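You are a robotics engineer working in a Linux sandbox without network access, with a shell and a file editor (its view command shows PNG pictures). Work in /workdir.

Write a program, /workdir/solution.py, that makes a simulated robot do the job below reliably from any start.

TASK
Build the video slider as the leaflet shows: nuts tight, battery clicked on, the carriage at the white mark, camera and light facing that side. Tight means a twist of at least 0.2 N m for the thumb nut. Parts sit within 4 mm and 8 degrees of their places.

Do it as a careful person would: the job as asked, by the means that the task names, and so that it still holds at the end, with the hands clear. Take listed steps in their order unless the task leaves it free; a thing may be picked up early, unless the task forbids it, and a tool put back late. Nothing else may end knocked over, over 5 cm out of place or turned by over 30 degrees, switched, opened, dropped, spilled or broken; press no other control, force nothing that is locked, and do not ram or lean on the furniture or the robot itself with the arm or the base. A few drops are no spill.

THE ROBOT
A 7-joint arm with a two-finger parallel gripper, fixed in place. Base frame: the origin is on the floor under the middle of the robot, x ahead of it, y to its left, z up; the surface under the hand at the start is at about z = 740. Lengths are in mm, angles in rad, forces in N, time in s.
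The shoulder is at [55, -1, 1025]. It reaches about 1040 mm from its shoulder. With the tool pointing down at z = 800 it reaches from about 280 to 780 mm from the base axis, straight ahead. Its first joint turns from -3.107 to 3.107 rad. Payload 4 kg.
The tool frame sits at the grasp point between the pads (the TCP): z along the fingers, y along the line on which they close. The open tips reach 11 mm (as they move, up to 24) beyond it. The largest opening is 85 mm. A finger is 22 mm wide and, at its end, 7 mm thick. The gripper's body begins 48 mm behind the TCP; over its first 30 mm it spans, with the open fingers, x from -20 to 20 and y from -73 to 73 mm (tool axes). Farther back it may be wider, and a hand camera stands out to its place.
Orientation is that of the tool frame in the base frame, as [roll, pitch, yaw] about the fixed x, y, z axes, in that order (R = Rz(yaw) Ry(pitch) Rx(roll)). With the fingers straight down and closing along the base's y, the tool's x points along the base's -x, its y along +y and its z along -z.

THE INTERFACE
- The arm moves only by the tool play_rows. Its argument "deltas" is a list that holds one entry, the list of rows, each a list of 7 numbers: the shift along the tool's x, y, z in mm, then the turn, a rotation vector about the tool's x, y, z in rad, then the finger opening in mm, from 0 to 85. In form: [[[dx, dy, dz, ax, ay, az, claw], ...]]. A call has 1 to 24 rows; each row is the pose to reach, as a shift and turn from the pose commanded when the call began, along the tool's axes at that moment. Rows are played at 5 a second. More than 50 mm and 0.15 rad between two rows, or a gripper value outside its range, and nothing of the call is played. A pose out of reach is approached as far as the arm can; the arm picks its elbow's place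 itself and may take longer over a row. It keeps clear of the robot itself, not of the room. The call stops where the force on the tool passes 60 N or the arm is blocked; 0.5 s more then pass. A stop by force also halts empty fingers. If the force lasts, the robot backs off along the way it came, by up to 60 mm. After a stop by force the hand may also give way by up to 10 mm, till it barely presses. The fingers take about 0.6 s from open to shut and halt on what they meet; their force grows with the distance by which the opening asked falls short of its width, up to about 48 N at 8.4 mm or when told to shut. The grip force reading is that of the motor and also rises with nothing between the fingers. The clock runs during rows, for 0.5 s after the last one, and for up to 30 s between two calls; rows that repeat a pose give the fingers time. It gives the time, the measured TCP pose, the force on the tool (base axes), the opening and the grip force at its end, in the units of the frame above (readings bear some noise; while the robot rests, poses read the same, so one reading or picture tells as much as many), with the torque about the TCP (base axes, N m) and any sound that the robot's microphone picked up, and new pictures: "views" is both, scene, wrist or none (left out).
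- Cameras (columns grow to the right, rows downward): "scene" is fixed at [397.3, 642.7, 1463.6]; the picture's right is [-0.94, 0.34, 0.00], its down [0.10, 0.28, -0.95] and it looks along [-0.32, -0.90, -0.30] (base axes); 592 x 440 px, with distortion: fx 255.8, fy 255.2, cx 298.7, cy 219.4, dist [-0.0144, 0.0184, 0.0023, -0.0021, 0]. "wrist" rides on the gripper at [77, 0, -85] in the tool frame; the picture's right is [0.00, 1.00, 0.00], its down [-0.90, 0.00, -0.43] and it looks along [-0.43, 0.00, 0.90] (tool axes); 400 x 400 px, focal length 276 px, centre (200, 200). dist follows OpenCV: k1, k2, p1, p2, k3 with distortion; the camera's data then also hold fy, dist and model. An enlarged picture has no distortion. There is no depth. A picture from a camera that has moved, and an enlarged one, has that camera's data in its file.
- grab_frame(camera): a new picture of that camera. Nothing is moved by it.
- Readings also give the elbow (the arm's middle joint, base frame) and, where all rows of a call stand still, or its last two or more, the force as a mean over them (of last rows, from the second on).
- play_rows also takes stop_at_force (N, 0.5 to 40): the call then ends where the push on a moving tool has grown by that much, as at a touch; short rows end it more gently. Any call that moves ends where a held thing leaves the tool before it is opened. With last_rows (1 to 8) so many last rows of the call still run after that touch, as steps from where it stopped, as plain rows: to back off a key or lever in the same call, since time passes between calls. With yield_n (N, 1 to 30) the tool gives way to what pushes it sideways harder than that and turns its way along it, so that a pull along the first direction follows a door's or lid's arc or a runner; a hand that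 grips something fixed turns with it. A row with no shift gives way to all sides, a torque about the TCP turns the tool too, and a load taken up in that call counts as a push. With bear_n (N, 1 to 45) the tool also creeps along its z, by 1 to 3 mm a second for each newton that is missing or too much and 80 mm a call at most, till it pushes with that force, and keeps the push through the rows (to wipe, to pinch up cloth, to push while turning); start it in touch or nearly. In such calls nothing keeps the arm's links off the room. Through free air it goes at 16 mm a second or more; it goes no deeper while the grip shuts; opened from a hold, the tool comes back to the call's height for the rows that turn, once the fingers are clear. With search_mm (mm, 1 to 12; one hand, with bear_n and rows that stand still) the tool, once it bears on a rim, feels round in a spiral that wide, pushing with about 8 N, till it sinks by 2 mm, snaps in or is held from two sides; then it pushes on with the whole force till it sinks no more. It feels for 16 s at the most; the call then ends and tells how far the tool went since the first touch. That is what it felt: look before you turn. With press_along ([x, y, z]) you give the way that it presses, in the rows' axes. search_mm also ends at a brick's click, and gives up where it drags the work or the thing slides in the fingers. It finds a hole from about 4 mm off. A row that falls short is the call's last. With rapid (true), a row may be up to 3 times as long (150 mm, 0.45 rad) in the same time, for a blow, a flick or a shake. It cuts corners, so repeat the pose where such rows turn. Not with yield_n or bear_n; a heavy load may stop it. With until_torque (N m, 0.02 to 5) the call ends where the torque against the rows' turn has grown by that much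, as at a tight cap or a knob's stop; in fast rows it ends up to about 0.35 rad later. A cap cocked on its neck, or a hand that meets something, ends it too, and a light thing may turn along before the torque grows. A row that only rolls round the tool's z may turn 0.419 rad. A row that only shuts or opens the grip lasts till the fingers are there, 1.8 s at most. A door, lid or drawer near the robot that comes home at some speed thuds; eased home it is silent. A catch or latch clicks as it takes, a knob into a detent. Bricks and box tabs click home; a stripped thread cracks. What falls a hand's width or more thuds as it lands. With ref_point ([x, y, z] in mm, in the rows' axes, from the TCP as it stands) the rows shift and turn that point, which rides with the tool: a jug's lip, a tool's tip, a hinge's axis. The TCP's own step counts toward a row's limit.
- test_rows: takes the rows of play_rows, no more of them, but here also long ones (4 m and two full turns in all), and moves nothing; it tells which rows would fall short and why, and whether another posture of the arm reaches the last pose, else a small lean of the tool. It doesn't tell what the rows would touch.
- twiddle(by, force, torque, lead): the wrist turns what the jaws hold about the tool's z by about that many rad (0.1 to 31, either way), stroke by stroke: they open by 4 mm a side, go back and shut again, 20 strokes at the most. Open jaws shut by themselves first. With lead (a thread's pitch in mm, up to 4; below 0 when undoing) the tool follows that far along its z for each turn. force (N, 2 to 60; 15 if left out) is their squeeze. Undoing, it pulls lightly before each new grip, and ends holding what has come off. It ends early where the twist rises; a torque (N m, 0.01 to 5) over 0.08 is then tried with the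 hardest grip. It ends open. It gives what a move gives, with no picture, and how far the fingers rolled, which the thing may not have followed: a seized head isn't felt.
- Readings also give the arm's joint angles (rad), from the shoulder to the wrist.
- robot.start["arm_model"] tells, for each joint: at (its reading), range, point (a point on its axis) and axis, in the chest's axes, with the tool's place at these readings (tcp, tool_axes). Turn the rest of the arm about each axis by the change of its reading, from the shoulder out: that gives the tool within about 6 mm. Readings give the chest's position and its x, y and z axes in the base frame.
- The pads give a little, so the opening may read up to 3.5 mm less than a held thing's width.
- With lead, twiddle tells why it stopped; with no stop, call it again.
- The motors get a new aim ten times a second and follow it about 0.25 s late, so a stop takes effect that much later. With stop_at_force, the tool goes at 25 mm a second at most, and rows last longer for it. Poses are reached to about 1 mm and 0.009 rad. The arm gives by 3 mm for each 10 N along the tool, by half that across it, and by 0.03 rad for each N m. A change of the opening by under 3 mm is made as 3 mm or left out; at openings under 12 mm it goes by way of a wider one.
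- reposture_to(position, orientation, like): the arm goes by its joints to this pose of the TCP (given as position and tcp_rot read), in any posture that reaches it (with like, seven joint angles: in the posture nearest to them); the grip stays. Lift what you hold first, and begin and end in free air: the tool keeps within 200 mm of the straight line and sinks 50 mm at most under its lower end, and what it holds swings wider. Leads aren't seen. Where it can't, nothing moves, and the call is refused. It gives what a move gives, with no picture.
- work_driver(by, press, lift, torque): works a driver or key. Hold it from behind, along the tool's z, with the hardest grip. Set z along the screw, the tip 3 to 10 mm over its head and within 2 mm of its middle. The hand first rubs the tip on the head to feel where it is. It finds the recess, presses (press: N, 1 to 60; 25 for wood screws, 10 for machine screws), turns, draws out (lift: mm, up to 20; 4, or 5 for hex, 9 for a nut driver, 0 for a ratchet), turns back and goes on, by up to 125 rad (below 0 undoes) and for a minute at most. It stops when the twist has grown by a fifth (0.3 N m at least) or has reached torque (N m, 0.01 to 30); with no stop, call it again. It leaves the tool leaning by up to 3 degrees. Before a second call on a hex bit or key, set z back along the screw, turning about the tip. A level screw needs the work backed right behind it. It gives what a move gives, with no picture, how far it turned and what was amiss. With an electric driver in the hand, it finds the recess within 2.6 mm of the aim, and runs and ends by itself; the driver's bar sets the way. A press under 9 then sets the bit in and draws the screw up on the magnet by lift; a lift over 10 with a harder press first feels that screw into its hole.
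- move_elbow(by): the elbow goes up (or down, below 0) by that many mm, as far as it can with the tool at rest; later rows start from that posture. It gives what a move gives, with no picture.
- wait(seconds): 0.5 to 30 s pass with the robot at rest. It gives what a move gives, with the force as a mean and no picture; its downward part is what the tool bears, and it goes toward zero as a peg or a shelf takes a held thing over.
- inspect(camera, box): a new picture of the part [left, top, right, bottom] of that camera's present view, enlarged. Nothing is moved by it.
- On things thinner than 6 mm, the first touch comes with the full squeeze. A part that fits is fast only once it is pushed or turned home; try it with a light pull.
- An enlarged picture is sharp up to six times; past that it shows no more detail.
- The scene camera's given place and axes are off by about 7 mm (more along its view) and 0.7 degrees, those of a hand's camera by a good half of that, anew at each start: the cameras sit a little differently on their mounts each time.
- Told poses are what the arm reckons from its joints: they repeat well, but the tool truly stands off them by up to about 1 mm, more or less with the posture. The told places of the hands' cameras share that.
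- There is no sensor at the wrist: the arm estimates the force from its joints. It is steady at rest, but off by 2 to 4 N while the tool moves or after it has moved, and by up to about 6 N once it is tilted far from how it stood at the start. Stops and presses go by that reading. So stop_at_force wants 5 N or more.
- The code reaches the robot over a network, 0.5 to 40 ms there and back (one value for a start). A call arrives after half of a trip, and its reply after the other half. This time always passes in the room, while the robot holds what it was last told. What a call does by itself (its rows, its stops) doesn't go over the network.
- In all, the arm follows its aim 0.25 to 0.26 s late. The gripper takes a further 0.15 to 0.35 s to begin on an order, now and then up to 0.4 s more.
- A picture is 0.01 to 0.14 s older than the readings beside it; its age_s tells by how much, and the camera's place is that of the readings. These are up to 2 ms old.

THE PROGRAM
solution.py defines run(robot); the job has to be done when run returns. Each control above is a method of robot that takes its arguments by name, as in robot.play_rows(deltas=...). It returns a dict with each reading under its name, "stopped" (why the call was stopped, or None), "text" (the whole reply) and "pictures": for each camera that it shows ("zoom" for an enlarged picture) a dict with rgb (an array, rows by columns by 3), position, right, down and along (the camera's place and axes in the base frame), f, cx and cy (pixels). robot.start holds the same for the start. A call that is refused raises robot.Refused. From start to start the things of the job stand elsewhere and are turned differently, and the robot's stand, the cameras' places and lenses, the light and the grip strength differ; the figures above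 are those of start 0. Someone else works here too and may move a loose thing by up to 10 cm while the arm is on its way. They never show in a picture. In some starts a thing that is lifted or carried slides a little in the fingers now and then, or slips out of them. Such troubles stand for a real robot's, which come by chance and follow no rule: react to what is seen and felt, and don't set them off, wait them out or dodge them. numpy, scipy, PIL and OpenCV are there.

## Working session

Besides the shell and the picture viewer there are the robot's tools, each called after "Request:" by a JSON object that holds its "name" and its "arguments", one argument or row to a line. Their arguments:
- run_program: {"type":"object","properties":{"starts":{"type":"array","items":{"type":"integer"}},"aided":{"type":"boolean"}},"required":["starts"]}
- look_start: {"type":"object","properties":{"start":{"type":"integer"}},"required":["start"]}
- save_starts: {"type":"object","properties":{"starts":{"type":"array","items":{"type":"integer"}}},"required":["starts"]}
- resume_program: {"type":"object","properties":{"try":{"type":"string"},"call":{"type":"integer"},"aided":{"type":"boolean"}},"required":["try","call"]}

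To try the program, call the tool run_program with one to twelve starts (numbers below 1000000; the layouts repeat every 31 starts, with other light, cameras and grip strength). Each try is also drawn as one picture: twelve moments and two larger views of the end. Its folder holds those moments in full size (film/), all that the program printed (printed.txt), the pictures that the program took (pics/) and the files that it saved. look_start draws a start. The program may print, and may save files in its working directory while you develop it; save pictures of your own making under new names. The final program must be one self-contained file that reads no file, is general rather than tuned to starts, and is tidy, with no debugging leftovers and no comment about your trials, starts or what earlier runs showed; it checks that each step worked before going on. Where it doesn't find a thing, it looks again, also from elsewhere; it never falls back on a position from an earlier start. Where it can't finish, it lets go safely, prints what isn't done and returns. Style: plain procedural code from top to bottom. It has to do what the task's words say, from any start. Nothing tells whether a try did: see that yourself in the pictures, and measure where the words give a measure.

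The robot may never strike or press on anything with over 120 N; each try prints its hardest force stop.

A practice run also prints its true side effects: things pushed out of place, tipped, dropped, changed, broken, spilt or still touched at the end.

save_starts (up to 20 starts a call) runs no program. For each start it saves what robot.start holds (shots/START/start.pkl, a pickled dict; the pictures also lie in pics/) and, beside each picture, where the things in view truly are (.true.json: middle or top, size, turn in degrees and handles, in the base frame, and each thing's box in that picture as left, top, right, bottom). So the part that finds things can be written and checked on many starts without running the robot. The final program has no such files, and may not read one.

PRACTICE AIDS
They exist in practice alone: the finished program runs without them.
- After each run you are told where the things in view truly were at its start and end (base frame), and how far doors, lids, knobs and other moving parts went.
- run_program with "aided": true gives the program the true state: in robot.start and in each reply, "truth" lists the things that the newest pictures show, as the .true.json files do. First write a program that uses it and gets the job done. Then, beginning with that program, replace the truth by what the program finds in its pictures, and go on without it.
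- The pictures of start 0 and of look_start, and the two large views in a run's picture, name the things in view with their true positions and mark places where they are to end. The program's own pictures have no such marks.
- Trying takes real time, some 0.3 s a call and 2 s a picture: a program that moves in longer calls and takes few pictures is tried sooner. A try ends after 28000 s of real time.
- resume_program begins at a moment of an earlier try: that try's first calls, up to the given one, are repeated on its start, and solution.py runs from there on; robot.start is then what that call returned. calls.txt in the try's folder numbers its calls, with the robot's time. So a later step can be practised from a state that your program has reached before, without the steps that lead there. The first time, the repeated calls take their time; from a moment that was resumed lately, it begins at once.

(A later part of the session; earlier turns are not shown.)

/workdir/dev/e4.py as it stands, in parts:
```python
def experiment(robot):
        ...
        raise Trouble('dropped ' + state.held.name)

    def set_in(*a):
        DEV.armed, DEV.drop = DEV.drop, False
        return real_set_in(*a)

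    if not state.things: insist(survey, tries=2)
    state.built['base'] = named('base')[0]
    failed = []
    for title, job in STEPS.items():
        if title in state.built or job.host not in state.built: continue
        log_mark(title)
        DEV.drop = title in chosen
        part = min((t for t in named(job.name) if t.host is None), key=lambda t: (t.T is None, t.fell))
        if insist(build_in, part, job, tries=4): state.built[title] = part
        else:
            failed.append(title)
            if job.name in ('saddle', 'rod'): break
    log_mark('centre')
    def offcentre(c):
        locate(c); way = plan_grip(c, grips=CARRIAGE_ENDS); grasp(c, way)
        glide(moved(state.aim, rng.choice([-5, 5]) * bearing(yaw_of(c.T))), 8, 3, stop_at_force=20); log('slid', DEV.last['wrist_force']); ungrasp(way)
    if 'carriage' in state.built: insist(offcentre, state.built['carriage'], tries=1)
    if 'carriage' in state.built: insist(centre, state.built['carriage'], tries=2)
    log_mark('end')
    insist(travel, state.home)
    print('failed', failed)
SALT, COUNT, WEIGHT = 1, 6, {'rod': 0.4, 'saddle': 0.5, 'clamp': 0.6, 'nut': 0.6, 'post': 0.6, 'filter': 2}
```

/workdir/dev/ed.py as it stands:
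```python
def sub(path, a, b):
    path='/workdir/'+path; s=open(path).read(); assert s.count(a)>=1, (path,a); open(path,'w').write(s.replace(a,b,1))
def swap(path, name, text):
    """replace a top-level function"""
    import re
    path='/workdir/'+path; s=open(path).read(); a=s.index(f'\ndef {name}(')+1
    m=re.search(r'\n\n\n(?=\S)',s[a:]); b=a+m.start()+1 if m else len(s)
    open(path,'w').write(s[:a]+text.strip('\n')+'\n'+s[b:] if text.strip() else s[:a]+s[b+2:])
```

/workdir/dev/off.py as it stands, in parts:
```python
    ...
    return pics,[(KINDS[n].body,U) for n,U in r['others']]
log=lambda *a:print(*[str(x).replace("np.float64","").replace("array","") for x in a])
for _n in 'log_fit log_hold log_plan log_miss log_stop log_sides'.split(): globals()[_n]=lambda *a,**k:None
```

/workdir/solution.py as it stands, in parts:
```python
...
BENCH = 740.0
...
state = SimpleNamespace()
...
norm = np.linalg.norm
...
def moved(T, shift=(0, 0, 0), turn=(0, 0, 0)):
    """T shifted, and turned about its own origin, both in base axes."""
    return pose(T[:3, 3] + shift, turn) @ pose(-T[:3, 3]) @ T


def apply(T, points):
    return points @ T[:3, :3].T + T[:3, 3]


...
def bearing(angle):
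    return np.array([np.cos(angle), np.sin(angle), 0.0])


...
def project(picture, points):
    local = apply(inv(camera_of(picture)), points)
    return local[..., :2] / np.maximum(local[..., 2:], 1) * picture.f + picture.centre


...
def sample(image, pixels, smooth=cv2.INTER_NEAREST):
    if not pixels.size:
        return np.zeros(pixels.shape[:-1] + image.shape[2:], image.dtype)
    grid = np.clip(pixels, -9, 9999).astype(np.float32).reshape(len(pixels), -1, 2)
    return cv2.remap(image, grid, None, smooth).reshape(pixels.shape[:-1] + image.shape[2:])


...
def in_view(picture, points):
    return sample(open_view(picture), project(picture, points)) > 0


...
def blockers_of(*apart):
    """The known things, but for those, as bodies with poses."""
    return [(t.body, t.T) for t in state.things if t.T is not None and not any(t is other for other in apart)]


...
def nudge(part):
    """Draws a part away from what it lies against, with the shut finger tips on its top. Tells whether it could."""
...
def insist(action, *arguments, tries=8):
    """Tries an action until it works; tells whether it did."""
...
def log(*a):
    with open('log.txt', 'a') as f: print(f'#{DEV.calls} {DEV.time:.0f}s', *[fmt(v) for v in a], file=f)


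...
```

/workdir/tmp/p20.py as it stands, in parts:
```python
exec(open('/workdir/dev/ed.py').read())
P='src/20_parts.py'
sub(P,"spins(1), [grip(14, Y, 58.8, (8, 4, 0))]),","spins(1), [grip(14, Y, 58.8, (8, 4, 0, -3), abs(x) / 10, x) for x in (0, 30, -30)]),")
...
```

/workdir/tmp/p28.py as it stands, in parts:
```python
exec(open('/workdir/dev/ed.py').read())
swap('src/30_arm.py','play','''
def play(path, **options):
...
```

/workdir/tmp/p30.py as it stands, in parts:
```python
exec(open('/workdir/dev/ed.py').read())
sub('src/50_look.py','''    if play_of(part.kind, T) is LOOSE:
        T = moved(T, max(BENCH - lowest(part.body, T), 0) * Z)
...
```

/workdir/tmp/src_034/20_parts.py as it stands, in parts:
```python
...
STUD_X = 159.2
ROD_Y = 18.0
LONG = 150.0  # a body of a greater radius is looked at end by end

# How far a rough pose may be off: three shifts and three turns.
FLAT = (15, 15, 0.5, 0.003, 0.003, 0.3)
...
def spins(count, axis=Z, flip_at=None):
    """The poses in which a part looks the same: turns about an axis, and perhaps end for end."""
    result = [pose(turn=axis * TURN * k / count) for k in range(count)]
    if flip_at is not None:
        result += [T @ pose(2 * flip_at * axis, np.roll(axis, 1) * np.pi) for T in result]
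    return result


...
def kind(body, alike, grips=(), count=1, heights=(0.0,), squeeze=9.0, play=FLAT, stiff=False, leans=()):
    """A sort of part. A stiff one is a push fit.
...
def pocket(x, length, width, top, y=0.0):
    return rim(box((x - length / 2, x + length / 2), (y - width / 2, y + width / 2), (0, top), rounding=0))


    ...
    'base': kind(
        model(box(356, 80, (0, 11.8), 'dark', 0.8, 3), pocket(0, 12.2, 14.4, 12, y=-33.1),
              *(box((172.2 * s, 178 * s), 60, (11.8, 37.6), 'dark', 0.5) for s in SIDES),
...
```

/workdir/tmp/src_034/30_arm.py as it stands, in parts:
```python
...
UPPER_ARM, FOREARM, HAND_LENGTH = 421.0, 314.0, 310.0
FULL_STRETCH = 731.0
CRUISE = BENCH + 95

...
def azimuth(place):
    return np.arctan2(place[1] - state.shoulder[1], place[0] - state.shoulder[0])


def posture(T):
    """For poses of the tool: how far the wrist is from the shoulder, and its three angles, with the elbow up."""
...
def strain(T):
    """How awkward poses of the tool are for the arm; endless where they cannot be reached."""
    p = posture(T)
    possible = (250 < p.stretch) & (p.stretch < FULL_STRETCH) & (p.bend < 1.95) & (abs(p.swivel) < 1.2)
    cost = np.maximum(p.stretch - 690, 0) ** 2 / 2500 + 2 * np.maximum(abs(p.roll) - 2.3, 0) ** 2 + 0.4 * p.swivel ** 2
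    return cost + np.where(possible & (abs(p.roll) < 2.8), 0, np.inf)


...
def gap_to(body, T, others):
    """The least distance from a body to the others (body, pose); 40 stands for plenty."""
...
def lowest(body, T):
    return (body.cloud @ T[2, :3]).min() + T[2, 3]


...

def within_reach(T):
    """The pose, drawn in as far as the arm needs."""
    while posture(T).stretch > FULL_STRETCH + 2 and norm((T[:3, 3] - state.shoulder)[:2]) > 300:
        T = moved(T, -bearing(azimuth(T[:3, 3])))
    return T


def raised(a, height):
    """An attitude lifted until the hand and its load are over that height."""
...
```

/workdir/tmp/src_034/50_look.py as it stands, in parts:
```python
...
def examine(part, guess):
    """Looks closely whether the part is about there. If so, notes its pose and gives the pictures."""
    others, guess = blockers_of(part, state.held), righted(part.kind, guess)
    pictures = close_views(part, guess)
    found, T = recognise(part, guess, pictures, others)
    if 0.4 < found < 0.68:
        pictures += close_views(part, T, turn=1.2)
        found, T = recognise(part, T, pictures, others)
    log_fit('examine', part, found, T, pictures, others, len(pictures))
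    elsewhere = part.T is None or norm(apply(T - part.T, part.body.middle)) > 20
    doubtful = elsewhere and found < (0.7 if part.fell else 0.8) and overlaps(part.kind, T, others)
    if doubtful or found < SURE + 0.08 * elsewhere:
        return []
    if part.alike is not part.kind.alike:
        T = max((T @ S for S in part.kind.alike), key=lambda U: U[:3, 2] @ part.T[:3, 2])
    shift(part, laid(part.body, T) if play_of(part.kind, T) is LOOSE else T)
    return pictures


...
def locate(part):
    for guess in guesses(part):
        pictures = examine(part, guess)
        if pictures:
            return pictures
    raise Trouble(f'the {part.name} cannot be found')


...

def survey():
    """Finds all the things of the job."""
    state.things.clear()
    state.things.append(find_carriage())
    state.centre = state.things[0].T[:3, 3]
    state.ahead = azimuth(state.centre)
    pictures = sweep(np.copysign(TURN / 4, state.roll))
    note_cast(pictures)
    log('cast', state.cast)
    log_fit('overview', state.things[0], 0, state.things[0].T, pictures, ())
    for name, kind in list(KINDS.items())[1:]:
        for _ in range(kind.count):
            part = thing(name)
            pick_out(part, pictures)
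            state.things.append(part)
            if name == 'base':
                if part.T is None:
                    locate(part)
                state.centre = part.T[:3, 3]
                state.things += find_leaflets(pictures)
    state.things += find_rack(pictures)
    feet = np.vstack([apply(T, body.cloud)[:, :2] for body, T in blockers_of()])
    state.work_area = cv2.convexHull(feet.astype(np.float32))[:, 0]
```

```bash
cd /workdir && grep -B7 -A4 "OUT OF REACH" runs/034_*/log.txt | sed 's/np.float64//g; s/runs.034_//; s/.log.txt//' | grep -v " spot " | cut -c1-420
```

```text
start233-#371 998s plan nut skew [0 -0 0] width 26 open 41 tcp [-13.71 0 27.87] tilt 0.65 0.65 roll 1.83 -0.00 stretch 701 673
start233-#376 1016s fit53 refit nut q 0.73 [795.3 -390.6 740.2] 1.00 [0.72 -0.76 0.1] 
start233-#378 1020s grip nut opening 26.70 width 26
start233-#379 1020s fit54 hold firm nut 0.77 [-0.6 -0.5 0.4] [-1 -1 1] true 
start233:#382 1031s OUT OF REACH (out of reach, approached as far as the arm can: row 17 (row 17: joint 6 at its end (1 is at the shoulder); short by 8.0 mm and 0.052 rad)) {'stretch': (702.6302610817669), 'swivel': (-0.03631067031645143), 'bend': (2.052398810308063), 'roll': (0.19572234263858368)} (-0.45 1.03 -0.04 0.61 0.07 2.05 0.18)
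start233-#384 1034s fit55 hold firm nut 0.80 [-0 -0.1 -0] [-0 -1 0] true 
start233-#394 1055s fit56 examine nut q 0.84 [485.6 -203.3 740] 2 
start233-#394 1055s plan nut skew [0 0 0] width 26 open 41 tcp [-0 0 27.52] tilt 0.00 0.00 roll 1.58 -0.58 stretch 475 705
start233-#397 1060s fit57 refit nut q 0.72 [484.9 -203.3 740] 1.00 [0.23 -0.61 -0] 
```

```bash
cd /workdir && cat > tmp/p31.py <<'EOF'
exec(open('/workdir/dev/ed.py').read())
swap('src/30_arm.py','within_reach','''
def within_reach(T):
    """The pose, drawn in and with the wrist unbent as far as the arm needs."""
    out = bearing(azimuth(T[:3, 3]))
    while posture(T).stretch > FULL_STRETCH + 2 and norm((T[:3, 3] - state.shoulder)[:2]) > 300:
        T = moved(T, -out)
    return moved(T, turn=max(posture(T).bend - FULL_BEND - 0.05, 0) * np.cross(out, Z))
''')
sub('src/30_arm.py','FULL_STRETCH = 731.0\n','FULL_STRETCH, FULL_BEND = 731.0, 1.95\n')
sub('src/30_arm.py','(p.bend < 1.95)','(p.bend < FULL_BEND)')
sub('src/20_parts.py','ROD_Y = 18.0\n','ROD_Y = 18.0\nMARK = np.array([0, -33.1, 12])\n')
sub('src/20_parts.py','pocket(0, 12.2, 14.4, 12, y=-33.1)','pocket(0, 12.2, 14.4, MARK[2], MARK[1])')
sub('src/50_look.py','''    if part.alike is not part.kind.alike:
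''','''    if part.name == 'base' and part.T is not None:
        T = max((T @ S for S in spins(2)), key=lambda U: U[:3, 0] @ part.T[:3, 0])
    if part.alike is not part.kind.alike:
''')
sub('src/50_look.py','''def survey():''','''def face_mark(base, pictures):
    """Of the two ways round that the base may lie, notes the one that the white mark bears out."""
    def whiteness(T):
        mark = apply(T, MARK[None])
        return np.median([sample(p.smooth, project(p, mark)).min() for p in pictures if in_view(p, mark)[0]] or [0])

    base.T = max((base.T @ S for S in spins(2)), key=whiteness)
    log('mark', [whiteness(base.T @ S) for S in spins(2)])


def survey():''')
sub('src/50_look.py','''                state.centre = part.T[:3, 3]
''','''                face_mark(part, pictures)
                state.centre = part.T[:3, 3]
''')
s=open('/workdir/dev/e4.py').read()
a=s.index("    def offcentre(c):"); b=s.index("    if 'carriage' in state.built: insist(centre")
s=s[:a]+s[b:]
s=s.replace("    failed = []\n","""    failed = []
    def forced(t):
        locate(t); T = t.T; ok = nudge(t); locate(t); log('NUDGED', t.name, ok, (t.T - T)[:3, 3], t.T[2, :3])
    loose = [t for t in state.things if t.kind.grips and t.T is not None and t.kind.play is FLAT and lowest(t.body, t.T) < BENCH + 3]
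    for t in sorted(loose, key=lambda t: gap_to(t.body, t.T, blockers_of(t)) - 30 * (t.name == 'rod'))[:2]: insist(forced, t, tries=1)
""").replace("SALT, COUNT, WEIGHT = 1, 6,","SALT, COUNT, WEIGHT = 2, 5,").replace("'filter': 2","'filter': 1.2")
open('/workdir/dev/e7.py','w').write(s)
EOF
python3 tmp/p31.py && python3 dev/build.py final && python3 dev/lint.py; python3 dev/build.py exp=dev/e7.py
```

```text
2102 lines
2331 lines
```

Request:
{"name": "run_program", "arguments": {
  "starts": [101,95,110,96,106,107],
  "aided": true
}}

```text
start 101: the program ran to its end; ended at 2702 s after 1155 calls; force stops 0; side effects: none; picture: runs/035_start101/film.png
truly, at the start (base frame, mm): slider base middle [474.0, -509.0, 770.0], turned -135.0 degrees; rod saddle middle [537.0, -292.0, 750.0], turned -132.0 degrees; slider rod middle [339.0, -299.0, 759.0], turned -134.0 degrees; rod clamp middle [477.0, -216.0, 748.0], turned 132.0 degrees; rod saddle middle [553.0, -148.0, 750.0], turned -179.0 degrees; slider rod middle [513.0, -566.0, 747.0], turned -133.0 degrees; rod clamp middle [609.0, -211.0, 748.0], turned -129.0 degrees; carriage middle [431.0, -400.0, 753.0], turned 53.0 degrees; bubble level middle [606.0, -308.0, 748.0], turned -129.0 degrees; camera riser middle [798.0, -473.0, 756.0], turned 116.0 degrees; mini camera middle [308.0, -696.0, 764.0], turned -169.0 degrees; accessory post middle [181.0, -573.0, 780.0], turned -139.0 degrees; accessory post middle [132.0, -616.0, 780.0], turned -139.0 degrees; memory drive middle [38.0, -627.0, 766.0], turned -87.0 degrees; microphone middle [272.0, -611.0, 770.0], turned -111.0 degrees; windscreen middle [177.0, -833.0, 761.0], turned -164.0 degrees
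truly, at the end (base frame, mm): slider base middle [473.0, -509.0, 770.0], turned -135.0 degrees; rod saddle middle [362.0, -621.0, 762.0], turned -135.0 degrees; slider rod middle [462.0, -496.0, 772.0], turned 45.0 degrees; rod clamp middle [586.0, -397.0, 780.0], turned -137.0 degrees; rod saddle middle [586.0, -397.0, 762.0], turned -135.0 degrees; slider rod middle [486.0, -522.0, 772.0], turned -135.0 degrees; rod clamp middle [361.0, -622.0, 780.0], turned 43.0 degrees; carriage middle [474.0, -510.0, 787.0], turned -135.0 degrees; bubble level middle [508.0, -476.0, 803.0], turned -72.0 degrees; camera riser middle [474.0, -510.0, 808.0], turned 135.0 degrees; mini camera middle [470.0, -505.0, 840.0], turned -135.0 degrees; accessory post middle [530.0, -454.0, 819.0], turned -135.0 degrees; accessory post middle [417.0, -567.0, 819.0], turned -136.0 degrees; memory drive middle [441.0, -543.0, 810.0], turned -134.0 degrees; microphone middle [530.0, -454.0, 868.0], turned 135.0 degrees; windscreen middle [530.0, -453.0, 889.0], turned -134.0 degrees
Trouble: dropped saddle.
Trouble: a move was stopped (stopped in row 5: the held thing left the tool; the commanded pose is now the measured one).
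Trouble: dropped level.
Trouble: dropped riser.
Trouble: a move was stopped (stopped in row 5: the held thing left the tool; the commanded pose is now the measured one).
Trouble: dropped post.
Trouble: dropped microphone.
failed []

start 95: the program ran to its end; ended at 3105 s after 1470 calls; force stops 0; side effects: slider filter on the floor; picture: runs/035_start95/film.png
truly, at the start (base frame, mm): slider base middle [469.0, -450.0, 770.0], turned -133.0 degrees; rod saddle middle [491.0, -251.0, 750.0], turned 172.0 degrees; slider rod middle [270.0, -264.0, 747.0], turned -135.0 degrees; rod clamp middle [628.0, -145.0, 748.0], turned 39.0 degrees; rod saddle middle [524.0, -109.0, 750.0], turned -40.0 degrees; slider rod middle [344.0, -309.0, 759.0], turned -135.0 degrees; rod clamp middle [719.0, -319.0, 748.0], turned 99.0 degrees; carriage middle [385.0, -379.0, 753.0], turned -127.0 degrees; bubble level middle [437.0, -120.0, 748.0], turned 61.0 degrees; camera riser middle [569.0, -189.0, 756.0], turned 113.0 degrees; mini camera middle [326.0, -654.0, 764.0], turned -114.0 degrees; accessory post middle [185.0, -502.0, 780.0], turned -134.0 degrees; accessory post middle [140.0, -549.0, 780.0], turned -134.0 degrees; memory drive middle [171.0, -646.0, 766.0], turned 160.0 degrees; microphone middle [415.0, -642.0, 770.0], turned 31.0 degrees; windscreen middle [265.0, -712.0, 761.0], turned 44.0 degrees
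truly, at the end (base frame, mm): slider base middle [469.0, -450.0, 770.0], turned -133.0 degrees; rod saddle middle [576.0, -334.0, 762.0], turned -133.0 degrees; slider rod middle [482.0, -463.0, 772.0], turned -133.0 degrees; rod clamp middle [362.0, -567.0, 780.0], turned -135.0 degrees; rod saddle middle [361.0, -567.0, 762.0], turned 47.0 degrees; slider rod middle [456.0, -438.0, 772.0], turned -133.0 degrees; rod clamp middle [577.0, -333.0, 780.0], turned 46.0 degrees; carriage middle [470.0, -451.0, 787.0], turned -133.0 degrees; bubble level middle [503.0, -415.0, 803.0], turned 138.0 degrees; mini camera middle [466.0, -447.0, 840.0], turned -133.0 degrees; accessory post middle [524.0, -392.0, 819.0], turned 139.0 degrees; accessory post middle [416.0, -510.0, 819.0], turned -133.0 degrees; memory drive middle [439.0, -484.0, 810.0], turned -133.0 degrees; microphone middle [524.0, -392.0, 868.0], turned -41.0 degrees; windscreen middle [525.0, -392.0, 889.0], turned -47.0 degrees; cube light middle [413.0, -507.0, 860.0], turned -133.0 degrees
Trouble: dropped nut.
Trouble: dropped camera.
Trouble: dropped light.
Trouble: dropped microphone.
Trouble: dropped filter.
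Trouble: a move was stopped (stopped in row 21: the held thing left the tool; the commanded pose is now the measured one).
Trouble: the filter cannot be found.
Trouble: the filter cannot be found.
failed ['filter']

start 110: the program ran to its end; ended at 3213 s after 1275 calls; force stops 0; side effects: slider rod0 on the floor; picture: runs/035_start110/film.png
truly, at the start (base frame, mm): slider base middle [509.0, -403.0, 770.0], turned -135.0 degrees; rod saddle middle [622.0, -186.0, 750.0], turned 165.0 degrees; slider rod middle [358.0, -166.0, 747.0], turned 47.0 degrees; rod clamp middle [661.0, -394.0, 748.0], turned -139.0 degrees; rod saddle middle [531.0, -74.0, 750.0], turned 109.0 degrees; slider rod middle [380.0, -274.0, 759.0], turned -135.0 degrees; rod clamp middle [589.0, -128.0, 748.0], turned -58.0 degrees; carriage middle [419.0, -330.0, 753.0], turned -133.0 degrees; bubble level middle [571.0, -239.0, 748.0], turned 163.0 degrees; camera riser middle [746.0, -177.0, 756.0], turned 54.0 degrees; mini camera middle [333.0, -453.0, 764.0], turned 63.0 degrees; accessory post middle [203.0, -453.0, 780.0], turned -131.0 degrees; accessory post middle [160.0, -502.0, 780.0], turned -131.0 degrees; memory drive middle [213.0, -588.0, 766.0], turned -76.0 degrees; microphone middle [558.0, -510.0, 770.0], turned -5.0 degrees; windscreen middle [387.0, -734.0, 761.0], turned -76.0 degrees
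truly, at the end (base frame, mm): slider base middle [509.0, -403.0, 770.0], turned -135.0 degrees; rod saddle middle [397.0, -515.0, 762.0], turned 45.0 degrees; slider rod middle [171.0, 26.0, 8.0], turned 42.0 degrees; rod clamp middle [661.0, -394.0, 748.0], turned -139.0 degrees; rod saddle middle [622.0, -291.0, 762.0], turned -135.0 degrees; slider rod middle [380.0, -274.0, 759.0], turned -135.0 degrees; rod clamp middle [542.0, -137.0, 748.0], turned -16.0 degrees; carriage middle [435.0, -335.0, 753.0], turned -133.0 degrees; bubble level middle [571.0, -239.0, 748.0], turned 163.0 degrees; camera riser middle [746.0, -177.0, 756.0], turned 54.0 degrees; mini camera middle [333.0, -453.0, 764.0], turned 63.0 degrees; accessory post middle [203.0, -453.0, 780.0], turned -131.0 degrees; accessory post middle [160.0, -502.0, 780.0], turned -131.0 degrees; memory drive middle [213.0, -588.0, 766.0], turned -76.0 degrees; microphone middle [558.0, -510.0, 770.0], turned -5.0 degrees; windscreen middle [387.0, -734.0, 761.0], turned -76.0 degrees
Trouble: the rod cannot be gripped.
Trouble: the rod cannot be gripped.
Trouble: the clamp is no longer where it was.
Trouble: the rod cannot be gripped.
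failed ['back rod']

start 96: the program ran to its end; ended at 3068 s after 1296 calls; force stops 0; side effects: none; picture: runs/035_start96/film.png
truly, at the start (base frame, mm): slider base middle [450.0, -388.0, 770.0], turned -136.0 degrees; rod saddle middle [485.0, -75.0, 750.0], turned -159.0 degrees; slider rod middle [297.0, -160.0, 747.0], turned -133.0 degrees; rod clamp middle [747.0, -147.0, 748.0], turned 41.0 degrees; rod saddle middle [595.0, -192.0, 750.0], turned 67.0 degrees; slider rod middle [347.0, -244.0, 759.0], turned -132.0 degrees; rod clamp middle [621.0, -110.0, 748.0], turned -133.0 degrees; carriage middle [402.0, -296.0, 753.0], turned -135.0 degrees; bubble level middle [516.0, -152.0, 748.0], turned -52.0 degrees; camera riser middle [550.0, 32.0, 756.0], turned 143.0 degrees; mini camera middle [251.0, -571.0, 764.0], turned -149.0 degrees; accessory post middle [144.0, -459.0, 780.0], turned -146.0 degrees; accessory post middle [90.0, -495.0, 780.0], turned -146.0 degrees; memory drive middle [410.0, -563.0, 766.0], turned -162.0 degrees; microphone middle [205.0, -628.0, 770.0], turned -114.0 degrees; windscreen middle [392.0, -634.0, 761.0], turned -174.0 degrees
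truly, at the end (base frame, mm): slider base middle [450.0, -388.0, 770.0], turned -136.0 degrees; rod saddle middle [336.0, -499.0, 762.0], turned -136.0 degrees; slider rod middle [438.0, -375.0, 772.0], turned -136.0 degrees; rod clamp middle [336.0, -499.0, 780.0], turned 43.0 degrees; rod saddle middle [565.0, -278.0, 762.0], turned 44.0 degrees; slider rod middle [463.0, -401.0, 772.0], turned -136.0 degrees; rod clamp middle [564.0, -278.0, 780.0], turned 42.0 degrees; carriage middle [451.0, -389.0, 787.0], turned -136.0 degrees; bubble level middle [486.0, -356.0, 803.0], turned -123.0 degrees; camera riser middle [451.0, -389.0, 808.0], turned 44.0 degrees; mini camera middle [447.0, -385.0, 840.0], turned -135.0 degrees; accessory post middle [509.0, -333.0, 819.0], turned 134.0 degrees; accessory post middle [394.0, -445.0, 819.0], turned 134.0 degrees; memory drive middle [418.0, -421.0, 810.0], turned 44.0 degrees; microphone middle [509.0, -333.0, 868.0], turned -45.0 degrees; windscreen middle [509.0, -333.0, 889.0], turned 65.0 degrees
Trouble: dropped nut.
Trouble: dropped drive.
Trouble: dropped post.
Trouble: dropped camera.
Trouble: dropped light.
failed []

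start 106: the program ran to its end; ended at 2585 s after 1046 calls; force stops 0; side effects: none; picture: runs/035_start106/film.png
truly, at the start (base frame, mm): slider base middle [466.0, -432.0, 770.0], turned 49.0 degrees; rod saddle middle [503.0, -174.0, 750.0], turned 81.0 degrees; slider rod middle [270.0, -223.0, 759.0], turned -138.0 degrees; rod clamp middle [586.0, -216.0, 748.0], turned -58.0 degrees; rod saddle middle [494.0, -53.0, 750.0], turned 126.0 degrees; slider rod middle [302.0, -259.0, 759.0], turned -138.0 degrees; rod clamp middle [580.0, -148.0, 748.0], turned -33.0 degrees; carriage middle [334.0, -368.0, 753.0], turned -148.0 degrees; bubble level middle [721.0, -354.0, 748.0], turned 129.0 degrees; camera riser middle [847.0, -328.0, 756.0], turned 142.0 degrees; mini camera middle [242.0, -647.0, 764.0], turned 45.0 degrees; accessory post middle [152.0, -463.0, 780.0], turned -135.0 degrees; accessory post middle [106.0, -509.0, 780.0], turned -135.0 degrees; memory drive middle [102.0, -350.0, 766.0], turned 14.0 degrees; microphone middle [276.0, -590.0, 770.0], turned -76.0 degrees; windscreen middle [54.0, -570.0, 761.0], turned 122.0 degrees
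truly, at the end (base frame, mm): slider base middle [467.0, -432.0, 770.0], turned 49.0 degrees; rod saddle middle [363.0, -552.0, 762.0], turned -131.0 degrees; slider rod middle [453.0, -421.0, 772.0], turned -131.0 degrees; rod clamp middle [363.0, -553.0, 780.0], turned 47.0 degrees; rod saddle middle [572.0, -312.0, 762.0], turned -131.0 degrees; slider rod middle [481.0, -444.0, 772.0], turned -131.0 degrees; rod clamp middle [571.0, -312.0, 780.0], turned 48.0 degrees; carriage middle [466.0, -434.0, 787.0], turned 49.0 degrees; bubble level middle [435.0, -470.0, 803.0], turned -147.0 degrees; camera riser middle [466.0, -434.0, 808.0], turned 49.0 degrees; mini camera middle [472.0, -438.0, 840.0], turned 50.0 degrees; accessory post middle [414.0, -494.0, 819.0], turned 49.0 degrees; accessory post middle [518.0, -373.0, 819.0], turned -41.0 degrees; memory drive middle [496.0, -398.0, 810.0], turned 49.0 degrees; microphone middle [414.0, -494.0, 868.0], turned -41.0 degrees; windscreen middle [413.0, -495.0, 889.0], turned 118.0 degrees
Trouble: dropped rod.
Trouble: the clamp is no longer where it was.
Trouble: dropped level.
Trouble: dropped riser.
Trouble: dropped camera.
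Trouble: dropped battery.
failed []

start 107: the program ran to its end; ended at 2686 s after 1129 calls; force stops 0; side effects: none; picture: runs/035_start107/film.png
truly, at the start (base frame, mm): slider base middle [475.0, -431.0, 770.0], turned -134.0 degrees; rod saddle middle [717.0, -310.0, 750.0], turned 121.0 degrees; slider rod middle [312.0, -255.0, 759.0], turned -135.0 degrees; rod clamp middle [479.0, -264.0, 748.0], turned -61.0 degrees; rod saddle middle [570.0, -60.0, 750.0], turned 22.0 degrees; slider rod middle [346.0, -289.0, 759.0], turned -135.0 degrees; rod clamp middle [542.0, -227.0, 748.0], turned -115.0 degrees; carriage middle [351.0, -409.0, 753.0], turned -140.0 degrees; bubble level middle [725.0, -210.0, 748.0], turned -157.0 degrees; camera riser middle [507.0, -133.0, 756.0], turned 45.0 degrees; mini camera middle [338.0, -636.0, 764.0], turned -157.0 degrees; accessory post middle [192.0, -498.0, 780.0], turned -151.0 degrees; accessory post middle [135.0, -529.0, 780.0], turned -151.0 degrees; memory drive middle [202.0, -649.0, 766.0], turned -106.0 degrees; microphone middle [377.0, -703.0, 770.0], turned -155.0 degrees; windscreen middle [498.0, -532.0, 761.0], turned 171.0 degrees
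truly, at the end (base frame, mm): slider base middle [475.0, -431.0, 770.0], turned -134.0 degrees; rod saddle middle [585.0, -317.0, 762.0], turned -134.0 degrees; slider rod middle [488.0, -445.0, 772.0], turned -134.0 degrees; rod clamp middle [365.0, -546.0, 780.0], turned 44.0 degrees; rod saddle middle [364.0, -546.0, 762.0], turned 46.0 degrees; slider rod middle [462.0, -419.0, 772.0], turned -134.0 degrees; rod clamp middle [585.0, -318.0, 780.0], turned 44.0 degrees; carriage middle [476.0, -432.0, 787.0], turned -134.0 degrees; bubble level middle [509.0, -398.0, 803.0], turned -92.0 degrees; mini camera middle [470.0, -428.0, 840.0], turned -134.0 degrees; accessory post middle [531.0, -374.0, 819.0], turned 46.0 degrees; accessory post middle [420.0, -489.0, 819.0], turned 46.0 degrees; microphone middle [532.0, -374.0, 868.0], turned -134.0 degrees; windscreen middle [532.0, -375.0, 889.0], turned 152.0 degrees; cube light middle [417.0, -487.0, 860.0], turned -135.0 degrees; colour filter middle [409.0, -479.0, 870.0], turned 45.0 degrees
Trouble: dropped clamp.
Trouble: dropped riser.
Trouble: dropped light.
Trouble: dropped battery.
Trouble: dropped filter.
failed []
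```

```bash
cd /workdir; for d in runs/035_*; do echo "${d##*start}: $(grep -E 'nudge|NUDGED| mark ' $d/log.txt | cut -d' ' -f1,3- | cut -c1-90 | tr '\n' ';')"; done; grep -E "examine rod|plan rod|TROUBLE" runs/035_start110/log.txt | cut -d' ' -f1,3- | cut -c1-100 | uniq | head -14
```

```text
101: #85 mark (247.77 82.74);#119 nudge rod [19.9 1.96 0] 15.41 26.29 True;#144 NUDGED rod True [15.05 3.47 0.56] [0 -0 1];#150 nudge clamp [17.64 -9.43 0] 17.97 25.63 True;#178 NUDGED clamp True [17.45 -8.6 0.04] [0 0 1];
106: #94 mark (254.53 103.34);#122 nudge clamp [9.43 17.64 0] 14.29 27.26 True;#135 NUDGED clamp True [8.94 16.46 0.24] [-0 0 1];#139 nudge saddle [-17.64 -9.43 0] 25.76 28.04 True;#153 NUDGED saddle True [-17.51 -8.46 0.1] [-0 -0 1];
107: #87 mark (239.03 85.50);#117 nudge clamp [-12.69 -15.46 0] 16.89 35.51 True;#132 NUDGED clamp True [-12.19 -15.39 0.09] [-0 0 1];#138 nudge clamp [9.43 17.64 0] 21.41 32.83 True;#153 NUDGED clamp True [8.9 16.2 0.09] [0 0 1];
110: #84 mark (253.10 109.34);#124 nudge rod [-15.46 12.69 0] 12.86 26.21 True;#164 NUDGED rod True [21.2 -107.83 12.11] [-0 -0 1];#168 nudge carriage [19.9 1.96 0] 16.93 29.09 True;#177 NUDGED carriage True [7.42 1.88 -0.03] [0 0 1];#242 nudge rod [12.69 -15.46 0] -0.60 -0.59 False;#273 nudge rod [12.69 -15.46 0] -0.64 -0.48 False;#322 nudge rod [-9.43 17.64 0] -0.58 -0.58 False;#367 nudge rod [12.69 -15.46 0] -0.54 -0.38 False;#410 nudge rod [-15.46 12.69 0] -0.63 -0.63 False;#453 nudge rod [12.69 -15.46 0] -0.50 -0.42 False;#496 nudge rod [-17.64 9.43 0] -0.52 -0.47 False;#539 nudge rod [12.69 -15.46 0] -0.47 -0.38 False;#582 nudge rod [12.69 -15.46 0] -0.44 -0.43 False;#625 nudge rod [12.69 -15.46 0] -0.60 -0.52 False;#672 nudge rod [12.69 -15.46 0] -0.57 -0.47 False;#715 nudge rod [12.69 -15.46 0] -0.52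 -0.42 False;#762 nudge rod [12.69 -15.46 0] -0.60 -0.42 False;#805 nudge rod [12.69 -15.46 0] -0.51 -0.35 False;#848 nudge rod [12.69 -15.46 0] -0.48 -0.43 False;#891 nudge rod [-17.64 9.43 0] -0.46 -0.46 False;#934 nudge rod [12.69 -15.46 0] -0.63 -0.49 False;#977 nudge rod [-17.64 9.43 0] -0.40 -0.40 False;#1010 nudge rod [12.69 -15.46 0] -0.54 -0.46 False;#1070 nudge rod [-15.46 12.69 0] -0.52 -0.48 False;#1113 nudge rod [12.69 -15.46 0] -0.52 -0.44 False;#1156 nudge rod [12.69 -15.46 0] -0.53 -0.50 False;#1199 nudge rod [12.69 -15.46 0] -0.55 -0.43 False;#1242 nudge rod [12.69 -15.46 0] -0.52 -0.38 False;
95: #88 mark (253.83 95.31);#124 nudge rod [-15.46 12.69 0] 9.92 23.21 True;#142 NUDGED rod True [-4.42 2.43 -0.2] [0 -0 1];#147 nudge battery [-19.14 -5.81 0] 16.80 40.00 True;#163 NUDGED battery True [-18.54 -6.26 0.19] [0 0 1];
96: #87 mark (247.43 94.95);#123 nudge rod [-15.46 12.69 0] 19.67 34.18 True;#141 NUDGED rod True [-7.29 6.19 0.13] [-0 -0 1];#145 nudge camera [19.9 1.96 0] 17.03 30.16 True;#160 NUDGED camera True [19.56 1.03 0.02] [-0 -0 1];
#96 fit10 examine rod q 0.83 [379.9 -273.9 758.9] 4 [-0.15 0.09 -0.06]
#108 fit11 examine rod q 0.82 [358.6 -166.5 747.1] 4 [0.6 -0.53 0.11]
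#124 fit13 examine rod q 0.80 [358.7 -166.4 747.1] 4 [0.7 -0.41 0.07]
#141 fit14 examine rod q 0.32 [355.7 -158.5 747.3] 4 [-24.32 115.5 -11.71]
#164 fit15 examine rod q 0.83 [379.9 -274.2 759.2] 4 [-0.09 -0.24 0.18]
#242 fit30 examine rod q 0.83 [379.9 -273.9 759.1] 4 [-0.15 0.13 0.14]
#242 plan rod none
#273 fit35 examine rod q 0.83 [379.9 -273.9 759.1] 4 [-0.07 0.12 0.11]
#273 plan rod none
#322 fit41 examine rod q 0.91 [379.8 -274.1 759.2] 4 [-0.23 -0.11 0.15]
#322 plan rod none
#367 fit46 examine rod q 0.85 [380 -273.9 759.2] 4 [-0.04 0.07 0.22]
#367 plan rod none
#410 fit51 examine rod q 0.79 [379.9 -273.9 759.2] 4 [-0.06 0.1 0.15]
```

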